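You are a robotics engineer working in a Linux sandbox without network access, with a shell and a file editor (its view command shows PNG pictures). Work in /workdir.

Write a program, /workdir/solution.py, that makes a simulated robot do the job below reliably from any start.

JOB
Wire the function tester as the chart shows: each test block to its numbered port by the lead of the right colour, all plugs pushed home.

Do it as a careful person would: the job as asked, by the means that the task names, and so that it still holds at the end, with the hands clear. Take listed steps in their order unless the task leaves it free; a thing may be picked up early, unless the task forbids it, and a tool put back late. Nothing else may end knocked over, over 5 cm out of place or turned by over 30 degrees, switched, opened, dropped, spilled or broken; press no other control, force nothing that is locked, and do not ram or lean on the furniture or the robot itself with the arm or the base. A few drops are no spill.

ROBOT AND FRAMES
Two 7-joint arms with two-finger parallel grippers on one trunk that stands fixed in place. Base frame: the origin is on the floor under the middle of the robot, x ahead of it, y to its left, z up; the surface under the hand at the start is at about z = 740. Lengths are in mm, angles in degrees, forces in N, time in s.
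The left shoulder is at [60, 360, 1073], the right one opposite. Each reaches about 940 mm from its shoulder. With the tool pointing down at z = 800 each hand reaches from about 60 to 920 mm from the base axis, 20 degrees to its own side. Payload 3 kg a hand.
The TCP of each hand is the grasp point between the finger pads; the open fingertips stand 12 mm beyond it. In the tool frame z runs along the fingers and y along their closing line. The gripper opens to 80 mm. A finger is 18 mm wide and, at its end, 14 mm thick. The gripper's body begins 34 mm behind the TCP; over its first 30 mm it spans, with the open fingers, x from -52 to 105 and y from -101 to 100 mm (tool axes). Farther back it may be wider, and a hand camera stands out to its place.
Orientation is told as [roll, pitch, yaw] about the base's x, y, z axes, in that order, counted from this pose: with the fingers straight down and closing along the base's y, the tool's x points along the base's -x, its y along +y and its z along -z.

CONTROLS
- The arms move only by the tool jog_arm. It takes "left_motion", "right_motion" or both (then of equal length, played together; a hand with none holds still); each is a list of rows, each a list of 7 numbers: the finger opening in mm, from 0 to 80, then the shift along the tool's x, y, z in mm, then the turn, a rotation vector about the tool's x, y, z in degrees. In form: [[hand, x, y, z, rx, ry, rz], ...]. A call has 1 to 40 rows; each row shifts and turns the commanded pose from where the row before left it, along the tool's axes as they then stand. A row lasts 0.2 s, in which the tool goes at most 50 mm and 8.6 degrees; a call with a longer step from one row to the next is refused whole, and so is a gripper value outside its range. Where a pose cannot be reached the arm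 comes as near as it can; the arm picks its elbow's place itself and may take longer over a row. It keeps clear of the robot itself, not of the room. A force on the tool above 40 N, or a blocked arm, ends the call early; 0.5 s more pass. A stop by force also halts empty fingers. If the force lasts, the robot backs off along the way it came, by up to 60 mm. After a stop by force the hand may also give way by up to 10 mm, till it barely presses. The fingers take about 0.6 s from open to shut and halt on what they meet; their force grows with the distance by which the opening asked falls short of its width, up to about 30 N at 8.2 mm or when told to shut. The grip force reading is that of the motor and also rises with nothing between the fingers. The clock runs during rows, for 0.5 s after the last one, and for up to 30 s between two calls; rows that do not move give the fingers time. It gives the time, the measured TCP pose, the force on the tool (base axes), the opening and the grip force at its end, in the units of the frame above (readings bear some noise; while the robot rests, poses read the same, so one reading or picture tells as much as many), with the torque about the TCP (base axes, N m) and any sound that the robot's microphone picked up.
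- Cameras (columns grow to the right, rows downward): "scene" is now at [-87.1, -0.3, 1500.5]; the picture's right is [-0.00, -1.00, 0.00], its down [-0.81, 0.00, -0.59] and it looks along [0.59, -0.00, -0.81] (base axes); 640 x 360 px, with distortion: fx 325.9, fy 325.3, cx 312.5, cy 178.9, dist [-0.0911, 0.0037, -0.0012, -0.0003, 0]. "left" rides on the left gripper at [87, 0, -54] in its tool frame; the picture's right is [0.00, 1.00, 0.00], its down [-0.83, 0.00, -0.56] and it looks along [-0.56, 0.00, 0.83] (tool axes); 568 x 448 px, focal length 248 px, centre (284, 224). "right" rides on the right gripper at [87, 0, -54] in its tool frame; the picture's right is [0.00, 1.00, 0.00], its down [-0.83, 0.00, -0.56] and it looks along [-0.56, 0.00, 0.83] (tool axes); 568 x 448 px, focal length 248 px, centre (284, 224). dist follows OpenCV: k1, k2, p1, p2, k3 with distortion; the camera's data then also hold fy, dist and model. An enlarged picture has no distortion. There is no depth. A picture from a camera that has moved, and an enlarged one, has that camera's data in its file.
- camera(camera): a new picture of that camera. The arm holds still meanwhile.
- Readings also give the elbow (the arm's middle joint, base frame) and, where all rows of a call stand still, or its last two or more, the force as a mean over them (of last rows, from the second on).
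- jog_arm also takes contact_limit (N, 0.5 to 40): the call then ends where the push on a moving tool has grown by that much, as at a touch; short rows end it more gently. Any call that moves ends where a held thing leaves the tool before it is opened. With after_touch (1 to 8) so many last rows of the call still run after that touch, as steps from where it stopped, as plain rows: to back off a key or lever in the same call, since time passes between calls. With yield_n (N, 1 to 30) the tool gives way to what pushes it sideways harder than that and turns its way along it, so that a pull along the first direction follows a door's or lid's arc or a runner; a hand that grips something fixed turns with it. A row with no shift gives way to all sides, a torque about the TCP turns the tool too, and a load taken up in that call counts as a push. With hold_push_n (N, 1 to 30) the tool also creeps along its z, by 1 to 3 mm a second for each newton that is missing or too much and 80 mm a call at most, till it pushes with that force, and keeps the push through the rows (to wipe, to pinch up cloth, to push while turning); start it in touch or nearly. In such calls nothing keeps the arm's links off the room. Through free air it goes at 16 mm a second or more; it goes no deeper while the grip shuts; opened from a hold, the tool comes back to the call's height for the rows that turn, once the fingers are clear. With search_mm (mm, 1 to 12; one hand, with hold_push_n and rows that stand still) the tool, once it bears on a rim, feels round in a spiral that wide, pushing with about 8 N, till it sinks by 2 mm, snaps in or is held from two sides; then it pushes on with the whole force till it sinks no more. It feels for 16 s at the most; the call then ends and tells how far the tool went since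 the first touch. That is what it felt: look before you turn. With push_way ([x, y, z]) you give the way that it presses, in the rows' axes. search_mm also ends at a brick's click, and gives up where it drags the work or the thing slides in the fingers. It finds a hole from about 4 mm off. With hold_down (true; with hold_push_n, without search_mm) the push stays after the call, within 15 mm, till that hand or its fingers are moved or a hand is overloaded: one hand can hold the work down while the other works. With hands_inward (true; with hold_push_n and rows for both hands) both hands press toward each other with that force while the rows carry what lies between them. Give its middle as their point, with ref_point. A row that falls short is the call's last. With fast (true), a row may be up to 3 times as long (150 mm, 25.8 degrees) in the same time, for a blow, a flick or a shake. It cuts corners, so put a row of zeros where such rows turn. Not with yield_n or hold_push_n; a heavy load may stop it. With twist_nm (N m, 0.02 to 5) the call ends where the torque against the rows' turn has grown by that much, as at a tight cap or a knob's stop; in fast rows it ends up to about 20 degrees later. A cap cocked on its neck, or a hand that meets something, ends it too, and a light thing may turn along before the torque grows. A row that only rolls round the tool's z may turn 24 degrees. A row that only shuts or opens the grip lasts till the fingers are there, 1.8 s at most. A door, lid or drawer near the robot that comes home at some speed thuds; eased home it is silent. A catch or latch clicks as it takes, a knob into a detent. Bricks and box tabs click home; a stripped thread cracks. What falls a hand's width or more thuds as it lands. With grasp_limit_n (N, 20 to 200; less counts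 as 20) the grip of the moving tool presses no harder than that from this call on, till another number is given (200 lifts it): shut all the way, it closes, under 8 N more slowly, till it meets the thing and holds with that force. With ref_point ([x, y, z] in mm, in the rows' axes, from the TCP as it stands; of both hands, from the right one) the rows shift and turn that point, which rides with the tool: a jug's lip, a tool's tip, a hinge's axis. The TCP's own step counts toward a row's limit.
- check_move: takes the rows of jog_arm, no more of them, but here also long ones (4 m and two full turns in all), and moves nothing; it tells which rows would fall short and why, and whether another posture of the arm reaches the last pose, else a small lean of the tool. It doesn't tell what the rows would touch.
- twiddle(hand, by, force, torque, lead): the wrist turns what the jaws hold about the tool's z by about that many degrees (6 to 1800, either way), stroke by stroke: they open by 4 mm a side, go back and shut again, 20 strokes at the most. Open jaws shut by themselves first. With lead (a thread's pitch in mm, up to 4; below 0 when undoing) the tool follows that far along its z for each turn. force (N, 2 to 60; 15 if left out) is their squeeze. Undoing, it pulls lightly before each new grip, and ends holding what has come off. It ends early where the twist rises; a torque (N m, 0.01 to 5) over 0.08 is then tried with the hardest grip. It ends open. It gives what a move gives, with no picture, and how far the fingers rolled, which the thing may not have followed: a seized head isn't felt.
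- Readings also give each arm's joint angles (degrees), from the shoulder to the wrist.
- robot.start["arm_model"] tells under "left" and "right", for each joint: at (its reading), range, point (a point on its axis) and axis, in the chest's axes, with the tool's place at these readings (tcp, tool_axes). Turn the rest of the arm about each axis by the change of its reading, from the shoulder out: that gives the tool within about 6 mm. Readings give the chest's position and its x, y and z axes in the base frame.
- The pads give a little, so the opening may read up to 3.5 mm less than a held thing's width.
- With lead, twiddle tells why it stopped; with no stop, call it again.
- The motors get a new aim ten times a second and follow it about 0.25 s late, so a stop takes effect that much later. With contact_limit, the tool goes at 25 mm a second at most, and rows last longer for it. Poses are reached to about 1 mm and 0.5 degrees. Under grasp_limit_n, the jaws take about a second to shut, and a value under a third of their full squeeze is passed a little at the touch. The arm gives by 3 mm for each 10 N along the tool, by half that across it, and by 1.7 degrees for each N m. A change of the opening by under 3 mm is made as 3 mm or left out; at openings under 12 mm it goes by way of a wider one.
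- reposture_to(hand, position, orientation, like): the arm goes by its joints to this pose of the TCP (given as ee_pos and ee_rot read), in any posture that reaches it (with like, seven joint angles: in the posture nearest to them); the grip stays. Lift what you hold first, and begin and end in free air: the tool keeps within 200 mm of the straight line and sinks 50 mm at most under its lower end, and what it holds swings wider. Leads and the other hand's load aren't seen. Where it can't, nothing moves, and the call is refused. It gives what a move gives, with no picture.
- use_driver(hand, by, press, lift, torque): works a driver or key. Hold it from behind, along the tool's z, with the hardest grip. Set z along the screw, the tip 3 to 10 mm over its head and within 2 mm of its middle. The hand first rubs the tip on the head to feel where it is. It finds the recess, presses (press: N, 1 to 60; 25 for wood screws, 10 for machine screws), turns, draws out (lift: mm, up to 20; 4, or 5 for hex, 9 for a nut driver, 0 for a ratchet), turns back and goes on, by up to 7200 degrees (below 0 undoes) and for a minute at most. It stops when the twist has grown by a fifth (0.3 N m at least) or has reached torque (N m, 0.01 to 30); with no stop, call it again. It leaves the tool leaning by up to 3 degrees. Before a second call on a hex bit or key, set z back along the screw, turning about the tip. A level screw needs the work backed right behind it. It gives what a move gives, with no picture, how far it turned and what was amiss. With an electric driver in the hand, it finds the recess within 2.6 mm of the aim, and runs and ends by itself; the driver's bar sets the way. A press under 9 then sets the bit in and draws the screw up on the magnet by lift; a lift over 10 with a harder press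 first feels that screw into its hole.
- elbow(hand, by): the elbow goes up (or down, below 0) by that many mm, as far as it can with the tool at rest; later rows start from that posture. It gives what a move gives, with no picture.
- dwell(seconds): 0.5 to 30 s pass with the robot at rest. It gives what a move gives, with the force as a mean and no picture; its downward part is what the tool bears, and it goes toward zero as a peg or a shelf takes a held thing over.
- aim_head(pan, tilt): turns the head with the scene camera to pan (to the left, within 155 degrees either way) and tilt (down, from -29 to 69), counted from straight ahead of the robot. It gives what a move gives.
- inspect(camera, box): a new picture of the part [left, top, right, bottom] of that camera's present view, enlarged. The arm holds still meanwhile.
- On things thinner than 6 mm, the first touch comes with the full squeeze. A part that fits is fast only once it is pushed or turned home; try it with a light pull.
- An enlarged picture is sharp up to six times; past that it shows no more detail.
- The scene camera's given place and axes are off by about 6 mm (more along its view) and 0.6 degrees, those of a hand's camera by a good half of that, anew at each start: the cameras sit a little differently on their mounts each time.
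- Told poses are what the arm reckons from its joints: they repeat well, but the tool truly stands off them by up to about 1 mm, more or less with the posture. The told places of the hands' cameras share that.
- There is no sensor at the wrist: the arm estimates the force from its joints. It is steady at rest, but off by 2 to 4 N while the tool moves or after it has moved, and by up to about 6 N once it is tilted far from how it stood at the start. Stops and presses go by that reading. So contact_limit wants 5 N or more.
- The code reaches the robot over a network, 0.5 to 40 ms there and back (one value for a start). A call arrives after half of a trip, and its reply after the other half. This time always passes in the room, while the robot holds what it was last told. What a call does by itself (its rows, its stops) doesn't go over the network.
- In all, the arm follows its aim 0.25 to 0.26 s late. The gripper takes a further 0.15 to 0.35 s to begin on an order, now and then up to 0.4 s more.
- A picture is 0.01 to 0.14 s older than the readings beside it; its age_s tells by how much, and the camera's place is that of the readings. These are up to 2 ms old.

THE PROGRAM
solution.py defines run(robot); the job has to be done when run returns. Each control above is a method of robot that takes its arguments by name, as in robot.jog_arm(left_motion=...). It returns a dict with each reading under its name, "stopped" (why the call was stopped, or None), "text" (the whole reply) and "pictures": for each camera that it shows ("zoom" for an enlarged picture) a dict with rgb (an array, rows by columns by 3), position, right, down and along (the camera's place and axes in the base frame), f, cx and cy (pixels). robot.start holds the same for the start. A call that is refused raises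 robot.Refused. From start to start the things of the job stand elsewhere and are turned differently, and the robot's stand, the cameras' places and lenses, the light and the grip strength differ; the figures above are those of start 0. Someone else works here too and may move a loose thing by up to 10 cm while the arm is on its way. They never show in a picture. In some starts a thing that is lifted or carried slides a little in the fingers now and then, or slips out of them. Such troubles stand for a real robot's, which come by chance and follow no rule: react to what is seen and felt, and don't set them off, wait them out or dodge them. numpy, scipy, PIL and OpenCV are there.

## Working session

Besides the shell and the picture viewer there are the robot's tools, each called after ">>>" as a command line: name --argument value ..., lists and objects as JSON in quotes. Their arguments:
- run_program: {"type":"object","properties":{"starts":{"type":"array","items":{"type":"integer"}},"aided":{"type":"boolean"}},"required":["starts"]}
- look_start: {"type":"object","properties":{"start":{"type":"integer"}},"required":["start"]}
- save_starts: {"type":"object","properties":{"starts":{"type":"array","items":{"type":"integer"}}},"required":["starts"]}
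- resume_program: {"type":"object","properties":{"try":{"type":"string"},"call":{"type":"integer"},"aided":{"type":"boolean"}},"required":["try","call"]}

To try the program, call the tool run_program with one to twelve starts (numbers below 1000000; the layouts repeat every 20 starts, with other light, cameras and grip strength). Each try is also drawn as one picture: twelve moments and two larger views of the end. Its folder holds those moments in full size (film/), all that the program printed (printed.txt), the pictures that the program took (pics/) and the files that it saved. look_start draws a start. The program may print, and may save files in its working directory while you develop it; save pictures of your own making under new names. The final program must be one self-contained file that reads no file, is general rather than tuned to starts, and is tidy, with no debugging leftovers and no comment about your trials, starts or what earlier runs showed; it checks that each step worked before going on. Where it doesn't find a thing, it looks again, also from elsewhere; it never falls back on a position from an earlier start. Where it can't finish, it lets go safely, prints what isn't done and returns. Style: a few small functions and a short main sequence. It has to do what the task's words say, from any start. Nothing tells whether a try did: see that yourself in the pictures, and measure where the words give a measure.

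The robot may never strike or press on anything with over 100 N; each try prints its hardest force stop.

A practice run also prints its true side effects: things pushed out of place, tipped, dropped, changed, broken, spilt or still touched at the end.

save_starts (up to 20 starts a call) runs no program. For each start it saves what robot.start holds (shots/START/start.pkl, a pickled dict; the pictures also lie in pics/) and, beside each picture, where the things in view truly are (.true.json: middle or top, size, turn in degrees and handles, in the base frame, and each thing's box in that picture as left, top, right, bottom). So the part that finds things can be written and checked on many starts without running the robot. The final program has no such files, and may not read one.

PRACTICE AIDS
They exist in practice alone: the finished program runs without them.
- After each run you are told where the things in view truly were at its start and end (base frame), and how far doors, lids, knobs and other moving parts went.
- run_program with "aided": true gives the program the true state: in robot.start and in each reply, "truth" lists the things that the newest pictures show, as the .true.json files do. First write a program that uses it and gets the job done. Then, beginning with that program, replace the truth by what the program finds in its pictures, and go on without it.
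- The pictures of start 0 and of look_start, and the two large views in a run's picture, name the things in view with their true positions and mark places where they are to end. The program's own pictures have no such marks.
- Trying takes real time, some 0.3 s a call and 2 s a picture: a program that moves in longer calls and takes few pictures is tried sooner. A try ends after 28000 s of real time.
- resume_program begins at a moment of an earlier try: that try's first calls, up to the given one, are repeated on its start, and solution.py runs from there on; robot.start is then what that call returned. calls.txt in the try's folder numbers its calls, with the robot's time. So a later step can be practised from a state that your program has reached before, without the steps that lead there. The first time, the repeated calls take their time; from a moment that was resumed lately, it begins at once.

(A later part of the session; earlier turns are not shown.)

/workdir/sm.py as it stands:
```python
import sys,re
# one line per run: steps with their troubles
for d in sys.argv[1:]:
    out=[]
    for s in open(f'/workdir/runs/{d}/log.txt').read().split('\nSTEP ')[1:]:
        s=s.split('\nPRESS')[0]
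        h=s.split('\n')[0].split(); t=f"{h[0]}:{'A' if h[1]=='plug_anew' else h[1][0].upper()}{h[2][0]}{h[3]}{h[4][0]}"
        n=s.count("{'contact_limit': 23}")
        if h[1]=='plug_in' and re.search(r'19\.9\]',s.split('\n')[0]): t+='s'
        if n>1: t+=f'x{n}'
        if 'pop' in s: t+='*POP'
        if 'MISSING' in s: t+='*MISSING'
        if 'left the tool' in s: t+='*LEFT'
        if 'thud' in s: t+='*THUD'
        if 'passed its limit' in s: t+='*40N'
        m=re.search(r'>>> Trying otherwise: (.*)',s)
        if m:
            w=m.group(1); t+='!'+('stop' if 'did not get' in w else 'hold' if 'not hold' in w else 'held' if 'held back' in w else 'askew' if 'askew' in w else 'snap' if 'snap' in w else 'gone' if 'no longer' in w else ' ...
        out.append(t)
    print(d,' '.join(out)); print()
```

>>> run_program --starts '[780,800,769,789,771,779,762,772,768,773,763,775]' --aided true

```text
start 780: the program ran to its end; ended at 1392 s after 687 calls; force stops 0; side effects: none; picture: runs/030_start780/film.png
truly, at the start (base frame, mm): red lead middle [459.0, 39.0, 743.0]; red plug middle [466.0, 315.0, 747.0], turned -91.0 degrees; red plug middle [447.0, -236.0, 747.0], turned -99.0 degrees; blue lead middle [281.0, 70.0, 743.0]; blue plug middle [282.0, 346.0, 747.0], turned -89.0 degrees; blue plug middle [284.0, -206.0, 747.0], turned -84.0 degrees; yellow lead middle [505.0, 115.0, 743.0]; yellow plug middle [512.0, 300.0, 747.0], turned -103.0 degrees; yellow plug middle [494.0, -71.0, 747.0], turned -81.0 degrees; green lead middle [424.0, -154.0, 743.0]; green plug middle [439.0, 61.0, 747.0], turned 80.0 degrees; green plug middle [411.0, -370.0, 747.0], turned -134.0 degrees; white lead middle [375.0, 10.0, 743.0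]; white plug middle [336.0, 232.0, 747.0], turned 103.0 degrees; white plug middle [409.0, -214.0, 747.0], turned 96.0 degrees; wiring chart middle [782.0, 126.0, 906.0], turned -86.0 degrees
truly, at the end (base frame, mm): red lead middle [411.0, 209.0, 760.0]; red plug middle [508.0, 65.0, 780.0], turned 90.0 degrees; red plug middle [508.0, 405.0, 780.0], turned 157.0 degrees; blue lead middle [390.0, 148.0, 760.0]; blue plug middle [508.0, -25.0, 780.0], turned 90.0 degrees; blue plug middle [508.0, 310.0, 780.0], turned -159.0 degrees; yellow lead middle [414.0, 154.0, 759.0]; yellow plug middle [508.0, 215.0, 780.0], turned -12.0 degrees; yellow plug middle [508.0, 110.0, 780.0], turned 141.0 degrees; green lead middle [409.0, -77.0, 762.0]; green plug middle [508.0, 20.0, 780.0], turned 178.0 degrees; green plug middle [508.0, -195.0, 780.0], turned -117.0 degrees; white lead middle [464.0, -156.0, 764.0]; white plug middle [508.0, -310.0, 780.0], turned -16.0 degrees; white plug middle [508.0, -70.0, 780.0], turned 177.0 degrees
All leads are plugged in as the chart shows.

start 800: the program ran to its end; ended at 1096 s after 580 calls; force stops 0; side effects: none; picture: runs/030_start800/film.png
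truly, at the start (base frame, mm): red lead middle [459.0, 39.0, 743.0]; red plug middle [466.0, 315.0, 747.0], turned -91.0 degrees; red plug middle [447.0, -236.0, 747.0], turned -99.0 degrees; blue lead middle [281.0, 70.0, 743.0]; blue plug middle [282.0, 346.0, 747.0], turned -89.0 degrees; blue plug middle [284.0, -206.0, 747.0], turned -84.0 degrees; yellow lead middle [505.0, 115.0, 743.0]; yellow plug middle [512.0, 301.0, 747.0], turned -103.0 degrees; yellow plug middle [494.0, -70.0, 747.0], turned -81.0 degrees; green lead middle [424.0, -154.0, 743.0]; green plug middle [439.0, 61.0, 747.0], turned 80.0 degrees; green plug middle [411.0, -370.0, 747.0], turned -134.0 degrees; white lead middle [375.0, 10.0, 743.0]; white plug middle [336.0, 232.0, 747.0], turned 103.0 degrees; white plug middle [409.0, -213.0, 747.0], turned 96.0 degrees; wiring chart middle [782.0, 126.0, 906.0], turned -86.0 degrees
truly, at the end (base frame, mm): red lead middle [397.0, 222.0, 758.0]; red plug middle [508.0, 65.0, 780.0], turned 91.0 degrees; red plug middle [508.0, 405.0, 780.0], turned 85.0 degrees; blue lead middle [390.0, 151.0, 757.0]; blue plug middle [508.0, -25.0, 780.0], turned 90.0 degrees; blue plug middle [508.0, 310.0, 780.0], turned -61.0 degrees; yellow lead middle [412.0, 165.0, 761.0]; yellow plug middle [508.0, 110.0, 780.0], turned 17.0 degrees; yellow plug middle [508.0, 215.0, 780.0], turned -24.0 degrees; green lead middle [407.0, -84.0, 759.0]; green plug middle [508.0, 20.0, 780.0], turned 104.0 degrees; green plug middle [508.0, -195.0, 780.0], turned -56.0 degrees; white lead middle [406.0, -196.0, 757.0]; white plug middle [508.0, -310.0, 780.0], turned -30.0 degrees; white plug middle [508.0, -70.0, 780.0], turned -124.0 degrees
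All leads are plugged in as the chart shows.

start 769: the program ran to its end; ended at 1136 s after 608 calls; force stops 0; side effects: none; picture: runs/030_start769/film.png
truly, at the start (base frame, mm): red lead middle [460.0, -1.0, 743.0]; red plug middle [421.0, 272.0, 747.0], turned 25.0 degrees; red plug middle [490.0, -275.0, 747.0], turned 124.0 degrees; blue lead middle [293.0, -30.0, 743.0]; blue plug middle [288.0, 245.0, 747.0], turned -83.0 degrees; blue plug middle [302.0, -306.0, 747.0], turned -74.0 degrees; yellow lead middle [466.0, 124.0, 745.0]; yellow plug middle [477.0, 309.0, 747.0], turned -142.0 degrees; yellow plug middle [452.0, -61.0, 748.0], turned -83.0 degrees; green lead middle [321.0, -19.0, 743.0]; green plug middle [334.0, 196.0, 747.0], turned -91.0 degrees; green plug middle [318.0, -234.0, 747.0], turned -69.0 degrees; white lead middle [341.0, 64.0, 744.0]; white plug middle [372.0, 288.0, 747.0], turned 82.0 degrees; white plug middle [311.0, -160.0, 748.0], turned -96.0 degrees; wiring chart middle [784.0, 193.0, 906.0], turned -83.0 degrees
truly, at the end (base frame, mm): red lead middle [400.0, 266.0, 757.0]; red plug middle [508.0, 455.0, 780.0], turned -90.0 degrees; red plug middle [508.0, 115.0, 780.0], turned -90.0 degrees; blue lead middle [390.0, 200.0, 757.0]; blue plug middle [508.0, 25.0, 780.0], turned 90.0 degrees; blue plug middle [508.0, 360.0, 780.0], turned 3.0 degrees; yellow lead middle [412.0, 201.0, 766.0]; yellow plug middle [508.0, 160.0, 780.0], turned 90.0 degrees; yellow plug middle [508.0, 265.0, 780.0], turned 1.0 degrees; green lead middle [407.0, -39.0, 759.0]; green plug middle [508.0, -145.0, 780.0], turned -78.0 degrees; green plug middle [508.0, 70.0, 780.0], turned -45.0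 degrees; white lead middle [406.0, -136.0, 757.0]; white plug middle [508.0, -20.0, 780.0], turned 2.0 degrees; white plug middle [508.0, -260.0, 780.0], turned -170.0 degrees
All leads are plugged in as the chart shows.

start 789: the program ran to its end; ended at 1220 s after 651 calls; force stops 0; side effects: none; picture: runs/030_start789/film.png
truly, at the start (base frame, mm): red lead middle [460.0, -1.0, 743.0]; red plug middle [421.0, 272.0, 747.0], turned 25.0 degrees; red plug middle [490.0, -275.0, 747.0], turned 124.0 degrees; blue lead middle [293.0, -30.0, 743.0]; blue plug middle [288.0, 245.0, 747.0], turned -83.0 degrees; blue plug middle [302.0, -306.0, 747.0], turned -74.0 degrees; yellow lead middle [466.0, 124.0, 745.0]; yellow plug middle [477.0, 309.0, 747.0], turned -142.0 degrees; yellow plug middle [452.0, -61.0, 748.0], turned -83.0 degrees; green lead middle [321.0, -19.0, 743.0]; green plug middle [334.0, 196.0, 747.0], turned -91.0 degrees; green plug middle [318.0, -234.0, 747.0], turned -69.0 degrees; white lead middle [341.0, 64.0, 744.0]; white plug middle [372.0, 288.0, 747.0], turned 82.0 degrees; white plug middle [311.0, -160.0, 748.0], turned -96.0 degrees; wiring chart middle [784.0, 193.0, 906.0], turned -83.0 degrees
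truly, at the end (base frame, mm): red lead middle [466.0, 247.0, 752.0]; red plug middle [508.0, 115.0, 780.0], turned 8.0 degrees; red plug middle [508.0, 455.0, 780.0], turned 52.0 degrees; blue lead middle [390.0, 201.0, 757.0]; blue plug middle [508.0, 25.0, 780.0], turned 90.0 degrees; blue plug middle [508.0, 360.0, 780.0], turned 174.0 degrees; yellow lead middle [411.0, 214.0, 761.0]; yellow plug middle [508.0, 160.0, 780.0], turned -4.0 degrees; yellow plug middle [508.0, 265.0, 780.0], turned 125.0 degrees; green lead middle [407.0, -39.0, 759.0]; green plug middle [508.0, -145.0, 780.0], turned -141.0 degrees; green plug middle [508.0, 70.0, 780.0], turned -139.0 degrees; white lead middle [404.0, -142.0, 758.0]; white plug middle [508.0, -260.0, 781.0], turned 180.0 degrees; white plug middle [508.0, -20.0, 780.0], turned 178.0 degrees
All leads are plugged in as the chart shows.

start 771: the program ran to its end; ended at 1146 s after 620 calls; force stops 0; side effects: none; picture: runs/030_start771/film.png
truly, at the start (base frame, mm): red lead middle [456.0, 272.0, 743.0]; red plug middle [412.0, 543.0, 747.0], turned -84.0 degrees; red plug middle [496.0, -1.0, 747.0], turned -83.0 degrees; blue lead middle [363.0, 96.0, 743.0]; blue plug middle [306.0, 365.0, 747.0], turned -71.0 degrees; blue plug middle [426.0, -172.0, 747.0], turned -73.0 degrees; yellow lead middle [452.0, 140.0, 743.0]; yellow plug middle [464.0, 323.0, 747.0], turned 47.0 degrees; yellow plug middle [462.0, -45.0, 747.0], turned -91.0 degrees; green lead middle [316.0, 73.0, 743.0]; green plug middle [332.0, 288.0, 747.0], turned -80.0 degrees; green plug middle [307.0, -143.0, 747.0], turned -144.0 degrees; white lead middle [434.0, 52.0, 743.0]; white plug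 middle [388.0, 273.0, 747.0], turned -81.0 degrees; white plug middle [479.0, -169.0, 747.0], turned -74.0 degrees; wiring chart middle [786.0, 125.0, 906.0], turned -83.0 degrees
truly, at the end (base frame, mm): red lead middle [400.0, 316.0, 758.0]; red plug middle [508.0, 505.0, 780.0], turned -100.0 degrees; red plug middle [508.0, 165.0, 780.0], turned -59.0 degrees; blue lead middle [391.0, 239.0, 755.0]; blue plug middle [508.0, 410.0, 780.0], turned 88.0 degrees; blue plug middle [508.0, 75.0, 780.0], turned -167.0 degrees; yellow lead middle [426.0, 241.0, 788.0]; yellow plug middle [508.0, 315.0, 780.0], turned -119.0 degrees; yellow plug middle [508.0, 210.0, 779.0], turned -4.0 degrees; green lead middle [406.0, 12.0, 760.0]; green plug middle [508.0, 120.0, 780.0], turned -175.0 degrees; green plug middle [508.0, -95.0, 780.0], turned 141.0 degrees; white lead middle [405.0, -89.0, 758.0]; white plug middle [508.0, 30.0, 780.0], turned 51.0 degrees; white plug middle [508.0, -210.0, 780.0], turned -168.0 degrees
All leads are plugged in as the chart shows.

start 779: the program ran to its end; ended at 1001 s after 525 calls; force stops 0; side effects: none; picture: runs/030_start779/film.png
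truly, at the start (base frame, mm): red lead middle [517.0, 6.0, 743.0]; red plug middle [501.0, 282.0, 747.0], turned -86.0 degrees; red plug middle [527.0, -269.0, 747.0], turned -94.0 degrees; blue lead middle [341.0, 48.0, 743.0]; blue plug middle [374.0, 322.0, 747.0], turned -95.0 degrees; blue plug middle [313.0, -226.0, 747.0], turned -90.0 degrees; yellow lead middle [555.0, -1.0, 743.0]; yellow plug middle [543.0, 184.0, 747.0], turned -97.0 degrees; yellow plug middle [564.0, -186.0, 747.0], turned -75.0 degrees; green lead middle [450.0, -101.0, 743.0]; green plug middle [445.0, 115.0, 747.0], turned -88.0 degrees; green plug middle [459.0, -316.0, 747.0], turned -92.0 degrees; white lead middle [407.0, -23.0, 743.0]; white plug middle [409.0, 202.0, 747.0], turned -91.0 degrees; white plug middle [401.0, -249.0, 747.0], turned -84.0 degrees; wiring chart middle [810.0, 18.0, 906.0], turned -90.0 degrees
truly, at the end (base frame, mm): red lead middle [442.0, 225.0, 758.0]; red plug middle [558.0, 65.0, 780.0], turned 44.0 degrees; red plug middle [558.0, 405.0, 780.0], turned 90.0 degrees; blue lead middle [439.0, 148.0, 758.0]; blue plug middle [558.0, 310.0, 780.0], turned 40.0 degrees; blue plug middle [558.0, -25.0, 780.0], turned -90.0 degrees; yellow lead middle [463.0, 156.0, 760.0]; yellow plug middle [558.0, 215.0, 780.0], turned 53.0 degrees; yellow plug middle [558.0, 110.0, 780.0], turned -172.0 degrees; green lead middle [456.0, -87.0, 759.0]; green plug middle [558.0, 20.0, 780.0], turned -69.0 degrees; green plug middle [558.0, -195.0, 780.0], turned 124.0 degrees; white lead middle [455.0, -191.0, 759.0]; white plug middle [558.0, -70.0, 780.0], turned 20.0 degrees; white plug middle [558.0, -310.0, 780.0], turned 87.0 degrees
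All leads are plugged in as the chart shows.

start 762: the program ran to its end; ended at 1038 s after 525 calls; force stops 0; side effects: none; picture: runs/030_start762/film.png
truly, at the start (base frame, mm): red lead middle [421.0, -88.0, 743.0]; red plug middle [404.0, 187.0, 747.0], turned -86.0 degrees; red plug middle [433.0, -364.0, 747.0], turned -94.0 degrees; blue lead middle [281.0, 104.0, 743.0]; blue plug middle [282.0, 380.0, 747.0], turned -89.0 degrees; blue plug middle [285.0, -172.0, 747.0], turned -84.0 degrees; yellow lead middle [456.0, 12.0, 743.0]; yellow plug middle [460.0, 198.0, 747.0], turned -102.0 degrees; yellow plug middle [448.0, -174.0, 747.0], turned -80.0 degrees; green lead middle [320.0, 13.0, 743.0]; green plug middle [302.0, 228.0, 747.0], turned -84.0 degrees; green plug middle [344.0, -202.0, 747.0], turned -89.0 degrees; white lead middle [378.0, -18.0, 743.0]; white plug middle [364.0, 207.0, 747.0], turned -87.0 degrees; white plug middle [388.0, -244.0, 747.0], turned -80.0 degrees; wiring chart middle [767.0, -86.0, 906.0], turned -92.0 degrees
truly, at the end (base frame, mm): red lead middle [392.0, 182.0, 756.0]; red plug middle [508.0, 355.0, 780.0], turned 62.0 degrees; red plug middle [508.0, 15.0, 780.0], turned -90.0 degrees; blue lead middle [390.0, 100.0, 757.0]; blue plug middle [508.0, -75.0, 780.0], turned 90.0 degrees; blue plug middle [508.0, 260.0, 780.0], turned -118.0 degrees; yellow lead middle [410.0, 106.0, 768.0]; yellow plug middle [508.0, 165.0, 780.0], turned -90.0 degrees; yellow plug middle [508.0, 60.0, 780.0], turned 56.0 degrees; green lead middle [406.0, -140.0, 761.0]; green plug middle [508.0, -245.0, 780.0], turned 1.0 degrees; green plug middle [508.0, -30.0, 780.0], turned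 -66.0 degrees; white lead middle [404.0, -243.0, 759.0]; white plug middle [508.0, -120.0, 780.0], turned 178.0 degrees; white plug middle [508.0, -360.0, 780.0], turned 157.0 degrees
All leads are plugged in as the chart shows.

start 772: the program ran to its end; ended at 1032 s after 560 calls; force stops 0; side effects: none; picture: runs/030_start772/film.png
truly, at the start (base frame, mm): red lead middle [481.0, 130.0, 744.0]; red plug middle [420.0, 399.0, 747.0], turned -62.0 degrees; red plug middle [543.0, -138.0, 747.0], turned -91.0 degrees; blue lead middle [421.0, -18.0, 743.0]; blue plug middle [373.0, 253.0, 747.0], turned -70.0 degrees; blue plug middle [468.0, -289.0, 747.0], turned 77.0 degrees; yellow lead middle [520.0, 116.0, 744.0]; yellow plug middle [529.0, 301.0, 747.0], turned -106.0 degrees; yellow plug middle [508.0, -69.0, 748.0], turned -93.0 degrees; green lead middle [449.0, 55.0, 744.0]; green plug middle [496.0, 266.0, 747.0], turned -69.0 degrees; green plug middle [375.0, -145.0, 747.0], turned -133.0 degrees; white lead middle [403.0, -45.0, 744.0]; white plug middle [400.0, 181.0, 748.0], turned -84.0 degrees; white plug middle [398.0, -271.0, 747.0], turned -83.0 degrees; wiring chart middle [820.0, 89.0, 906.0], turned -93.0 degrees
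truly, at the end (base frame, mm): red lead middle [444.0, 226.0, 755.0]; red plug middle [558.0, 405.0, 780.0], turned -59.0 degrees; red plug middle [558.0, 65.0, 780.0], turned -114.0 degrees; blue lead middle [439.0, 148.0, 758.0]; blue plug middle [558.0, 310.0, 780.0], turned 48.0 degrees; blue plug middle [558.0, -25.0, 780.0], turned -90.0 degrees; yellow lead middle [463.0, 155.0, 760.0]; yellow plug middle [558.0, 215.0, 780.0], turned 90.0 degrees; yellow plug middle [558.0, 110.0, 780.0], turned -91.0 degrees; green lead middle [456.0, -86.0, 758.0]; green plug middle [558.0, 20.0, 780.0], turned -30.0 degrees; green plug middle [558.0, -195.0, 780.0], turned 127.0 degrees; white lead middle [455.0, -189.0, 758.0]; white plug middle [558.0, -70.0, 780.0], turned 3.0 degrees; white plug middle [558.0, -310.0, 780.0], turned -93.0 degrees
All leads are plugged in as the chart shows.

start 768: the program ran to its end; ended at 1253 s after 664 calls; force stops 0; side effects: none; picture: runs/030_start768/film.png
truly, at the start (base frame, mm): red lead middle [432.0, -77.0, 743.0]; red plug middle [389.0, 195.0, 747.0], turned 108.0 degrees; red plug middle [471.0, -350.0, 747.0], turned 101.0 degrees; blue lead middle [324.0, 59.0, 743.0]; blue plug middle [318.0, 335.0, 747.0], turned -87.0 degrees; blue plug middle [336.0, -217.0, 747.0], turned -82.0 degrees; yellow lead middle [528.0, -91.0, 743.0]; yellow plug middle [521.0, 94.0, 747.0], turned -102.0 degrees; yellow plug middle [532.0, -277.0, 747.0], turned -76.0 degrees; green lead middle [375.0, -180.0, 743.0]; green plug middle [372.0, 36.0, 747.0], turned -88.0 degrees; green plug middle [383.0, -396.0, 747.0], turned -93.0 degrees; white lead middle [494.0, -198.0, 743.0]; white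 plug middle [540.0, 23.0, 748.0], turned -103.0 degrees; white plug middle [446.0, -418.0, 747.0], turned -97.0 degrees; wiring chart middle [816.0, 18.0, 906.0], turned -80.0 degrees
truly, at the end (base frame, mm): red lead middle [443.0, 129.0, 755.0]; red plug middle [558.0, -35.0, 780.0], turned 93.0 degrees; red plug middle [558.0, 305.0, 780.0], turned -2.0 degrees; blue lead middle [440.0, 49.0, 758.0]; blue plug middle [558.0, -125.0, 780.0], turned 89.0 degrees; blue plug middle [558.0, 210.0, 780.0], turned 13.0 degrees; yellow lead middle [472.0, 40.0, 759.0]; yellow plug middle [558.0, 115.0, 780.0], turned 91.0 degrees; yellow plug middle [558.0, 10.0, 780.0], turned -90.0 degrees; green lead middle [457.0, -188.0, 759.0]; green plug middle [558.0, -295.0, 780.0], turned 59.0 degrees; green plug middle [558.0, -80.0, 780.0], turned 157.0 degrees; white lead middle [455.0, -288.0, 758.0]; white plug middle [558.0, -410.0, 780.0], turned -18.0 degrees; white plug middle [558.0, -170.0, 780.0], turned 26.0 degrees
All leads are plugged in as the chart shows.

start 773: the program ran to its end; ended at 963 s after 506 calls; force stops 0; side effects: none; picture: runs/030_start773/film.png
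truly, at the start (base frame, mm): red lead middle [493.0, -8.0, 743.0]; red plug middle [457.0, 266.0, 747.0], turned -82.0 degrees; red plug middle [524.0, -282.0, 747.0], turned -90.0 degrees; blue lead middle [407.0, 120.0, 743.0]; blue plug middle [422.0, 395.0, 747.0], turned -88.0 degrees; blue plug middle [387.0, -155.0, 747.0], turned 83.0 degrees; yellow lead middle [531.0, 95.0, 743.0]; yellow plug middle [535.0, 280.0, 747.0], turned -102.0 degrees; yellow plug middle [524.0, -91.0, 747.0], turned -80.0 degrees; green lead middle [421.0, -73.0, 744.0]; green plug middle [367.0, 135.0, 747.0], turned -67.0 degrees; green plug middle [483.0, -280.0, 747.0], turned -88.0 degrees; white lead middle [424.0, -27.0, 744.0]; white plug middle [398.0, 189.0, 750.0], turned 21.0 degrees; white plug middle [398.0, -247.0, 747.0], turned -164.0 degrees; wiring chart middle [832.0, 141.0, 906.0], turned -92.0 degrees
truly, at the end (base frame, mm): red lead middle [443.0, 230.0, 756.0]; red plug middle [558.0, 405.0, 780.0], turned -38.0 degrees; red plug middle [558.0, 65.0, 780.0], turned -90.0 degrees; blue lead middle [439.0, 148.0, 758.0]; blue plug middle [558.0, 310.0, 780.0], turned 63.0 degrees; blue plug middle [558.0, -25.0, 780.0], turned -90.0 degrees; yellow lead middle [463.0, 160.0, 760.0]; yellow plug middle [558.0, 215.0, 780.0], turned 86.0 degrees; yellow plug middle [558.0, 110.0, 780.0], turned -163.0 degrees; green lead middle [456.0, -90.0, 761.0]; green plug middle [558.0, -195.0, 780.0], turned 4.0 degrees; green plug middle [558.0, 20.0, 780.0], turned 103.0 degrees; white lead middle [454.0, -189.0, 758.0]; white plug middle [558.0, -70.0, 780.0], turned -90.0 degrees; white plug middle [558.0, -310.0, 780.0], turned 29.0 degrees
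All leads are plugged in as the chart shows.

start 763: the program ran to its end; ended at 1277 s after 629 calls; force stops 0; side effects: none; picture: runs/030_start763/film.png
truly, at the start (base frame, mm): red lead middle [498.0, -49.0, 743.0]; red plug middle [494.0, 226.0, 747.0], turned -89.0 degrees; red plug middle [496.0, -325.0, 747.0], turned -97.0 degrees; blue lead middle [363.0, 55.0, 743.0]; blue plug middle [321.0, 327.0, 747.0], turned -80.0 degrees; blue plug middle [410.0, -217.0, 747.0], turned -75.0 degrees; yellow lead middle [445.0, -33.0, 743.0]; yellow plug middle [441.0, 153.0, 747.0], turned -99.0 degrees; yellow plug middle [446.0, -219.0, 747.0], turned -77.0 degrees; green lead middle [336.0, -98.0, 744.0]; green plug middle [326.0, 117.0, 747.0], turned -106.0 degrees; green plug middle [358.0, -313.0, 747.0], turned -85.0 degrees; white lead middle [325.0, 0.0, 743.0]; white plug middle [350.0, 224.0, 747.0], turned -93.0 degrees; white plug middle [306.0, -223.0, 747.0], turned -88.0 degrees; wiring chart middle [770.0, 103.0, 906.0], turned -93.0 degrees
truly, at the end (base frame, mm): red lead middle [399.0, 220.0, 761.0]; red plug middle [508.0, 65.0, 780.0], turned 151.0 degrees; red plug middle [508.0, 405.0, 780.0], turned 118.0 degrees; blue lead middle [390.0, 149.0, 758.0]; blue plug middle [508.0, 310.0, 780.0], turned 167.0 degrees; blue plug middle [508.0, -25.0, 780.0], turned -90.0 degrees; yellow lead middle [411.0, 166.0, 762.0]; yellow plug middle [508.0, 110.0, 780.0], turned 90.0 degrees; yellow plug middle [508.0, 215.0, 780.0], turned 131.0 degrees; green lead middle [408.0, -89.0, 758.0]; green plug middle [508.0, -195.0, 780.0], turned 43.0 degrees; green plug middle [508.0, 20.0, 780.0], turned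 58.0 degrees; white lead middle [406.0, -196.0, 756.0]; white plug middle [508.0, -310.0, 780.0], turned 151.0 degrees; white plug middle [508.0, -70.0, 780.0], turned 84.0 degrees
All leads are plugged in as the chart shows.

start 775: the program ran to its end; ended at 1079 s after 575 calls; force stops 0; side effects: none; picture: runs/030_start775/film.png
truly, at the start (base frame, mm): red lead middle [453.0, 68.0, 743.0]; red plug middle [480.0, 342.0, 747.0], turned -95.0 degrees; red plug middle [421.0, -206.0, 747.0], turned -103.0 degrees; blue lead middle [285.0, 36.0, 743.0]; blue plug middle [294.0, 312.0, 747.0], turned 89.0 degrees; blue plug middle [286.0, -240.0, 747.0], turned 88.0 degrees; yellow lead middle [474.0, 84.0, 743.0]; yellow plug middle [492.0, 268.0, 747.0], turned -106.0 degrees; yellow plug middle [453.0, -101.0, 747.0], turned -84.0 degrees; green lead middle [308.0, 26.0, 743.0]; green plug middle [304.0, 242.0, 747.0], turned 159.0 degrees; green plug middle [318.0, -189.0, 747.0], turned -75.0 degrees; white lead middle [332.0, 112.0, 744.0]; white plug middle [356.0, 337.0, 747.0], turned -103.0 degrees; white plug middle [302.0, -111.0, 748.0], turned -98.0 degrees; wiring chart middle [801.0, 113.0, 906.0], turned -94.0 degrees
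truly, at the end (base frame, mm): red lead middle [391.0, 282.0, 756.0]; red plug middle [508.0, 455.0, 780.0], turned -90.0 degrees; red plug middle [508.0, 115.0, 780.0], turned 14.0 degrees; blue lead middle [390.0, 199.0, 757.0]; blue plug middle [508.0, 25.0, 780.0], turned 90.0 degrees; blue plug middle [508.0, 360.0, 780.0], turned 106.0 degrees; yellow lead middle [411.0, 212.0, 762.0]; yellow plug middle [508.0, 160.0, 780.0], turned 90.0 degrees; yellow plug middle [508.0, 265.0, 780.0], turned 73.0 degrees; green lead middle [407.0, -39.0, 759.0]; green plug middle [508.0, -145.0, 780.0], turned -14.0 degrees; green plug middle [508.0, 70.0, 780.0], turned 163.0 degrees; white lead middle [405.0, -142.0, 756.0]; white plug middle [508.0, -20.0, 779.0], turned 11.0 degrees; white plug middle [508.0, -260.0, 779.0], turned -146.0 degrees
All leads are plugged in as the chart shows.
```

```bash
cd /workdir; ls runs | tail -15; python3 sm.py $(cd runs; ls -d 030_*) 2>&1 | head -150; wc -l src/*
```

```text
029_start756
029_start759
029_start760
030_start762
030_start763
030_start768
030_start769
030_start771
030_start772
030_start773
030_start775
030_start779
030_start780
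030_start789
030_start800
030_start762 1:Ly-l 2:Pr0lsx3 3:Pr4rs 4:Py2rs 5:Py3rs 6:Pw9r 7:Aw9r*POP 8:Pw7rs 9:Pg8rs 10:Pg5l 11:Pb1l 12:Pb6l

030_start763 1:Rr-r 2:Ly-l 3:Lr-r 4:Pr4r 5:Ar0l*POP 6:Pr4ls 7:Py2ls 8:Py3ls 9:Pg8ls 10:Pg5ls 11:Pb1l 12:Pb6r 13:Pw9rs 14:Aw9r*POP 15:Aw9r*POP 16:Pw7l

030_start768 1:Ry-r 2:Ry-r!held 3:Ry-r 4:Ry-l!held 5:Ry-l!held 6:Pw7r 7:Ly-l 8:Pw9r 9:Py2l 10:Py3rs!free 11:Py3rs!free 12:Ay2l*POP 13:Ay2l*POP 14:Pr4l 15:Py3r 16:Pr0l 17:Pg8l 18:Pg5r 19:Pb1l 20:Pb6r

030_start769 1:Ry-l 2:Ry-r 3:Ly-r 4:Lr-l!rest 5:Rr-r 6:Lr-r 7:Py2rs 8:Py3rs 9:Pw7rs 10:Pw9l 11:Pr0ls 12:Lr-r 13:Pr4rs 14:Pg8rs 15:Pg5l 16:Pb1l 17:Pb6l

030_start771 1:Ry-l 2:Ry-l!held 3:Ry-l 4:Lr-l 5:Ry-l 6:Pw7lx6 7:Ly-l 8:Pw9l 9:Pr0l 10:Pr4ls 11:Py2l 12:Ay2l*POP 13:Py3ls 14:Pb1ls 15:Pb6ls 16:Pg8r 17:Pg5r

030_start772 1:Ry-l 2:Ry-l 3:Ry-l 4:Pr0l 5:Ly-r 6:Lr-l 7:Pr4rs 8:Pg8rs 9:Pg5ls 10:Py2l 11:Py3ls 12:Pw9r 13:Pw7r 14:Pb1ls 15:Pb6r

030_start773 1:Ry-l 2:Ly-r 3:Pr0l 4:Pr4ls 5:Py3ls 6:Py2l 7:Pw9r 8:Pw7ls 9:Pg8ls 10:Pg5ls 11:Pb1l 12:Pb6r

030_start775 1:Ry-l 2:Ry-r 3:Ry-l 4:Lr-r 5:Ly-r 6:Py2rs 7:Py3ls 8:Pr4l 9:Pr0l 10:Pw9rs 11:Pw7l 12:Pg8rs 13:Pg5l 14:Pb1l 15:Pb6r

030_start779 1:Ry-l 2:Ly-r 3:Lr-l 4:Py2ls 5:Py3l 6:Pr4l 7:Pr0l 8:Pg8r 9:Pg5l 10:Pw9r 11:Pw7r 12:Pb1l 13:Pb6r

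030_start780 1:Ry-l 2:Ry-l 3:Ry-r 4:Rr-l 5:Ly-r 6:Lr-l 7:Py2l 8:Py3l 9:Pg8r 10:Pg5ls 11:Pr0ls 12:Ar0l*POP 13:Ar0l*POP 14:Pr4rs 15:Pw9rs 16:Aw9r*POP 17:Pw7r 18:Pb1l 19:Pb6r

030_start789 1:Ry-l 2:Ry-l 3:Ry-l 4:Rr-r 5:Lr-r 6:Ly-l 7:Pr0l 8:Pr4rs!free 9:Pr4rs!free 10:Ar0l*POP 11:Pr4l 12:Py3l 13:Py2r 14:Pw9rx3 15:Pw7ls 16:Pg8rs 17:Pg5l 18:Pb1l 19:Pb6r

030_start800 1:Ry-l 2:Ry-l 3:Lr-r!rest 4:Lr-r 5:Ly-l 6:Py2r 7:Py3ls 8:Pr0l 9:Pr4l 10:Pg8r 11:Pg5l 12:Pw9lsx6 13:Pw7r 14:Pb1l 15:Pb6r

   73 src/10_head.py
  103 src/20_pictures.py
  134 src/30_reading.py
  155 src/40_hand.py
   73 src/50_calibrate.py
  147 src/60_map.py
   47 src/65_held.py
  305 src/70_plan.py
  188 src/80_steps.py
   75 src/90_main.py
 1300 total
```

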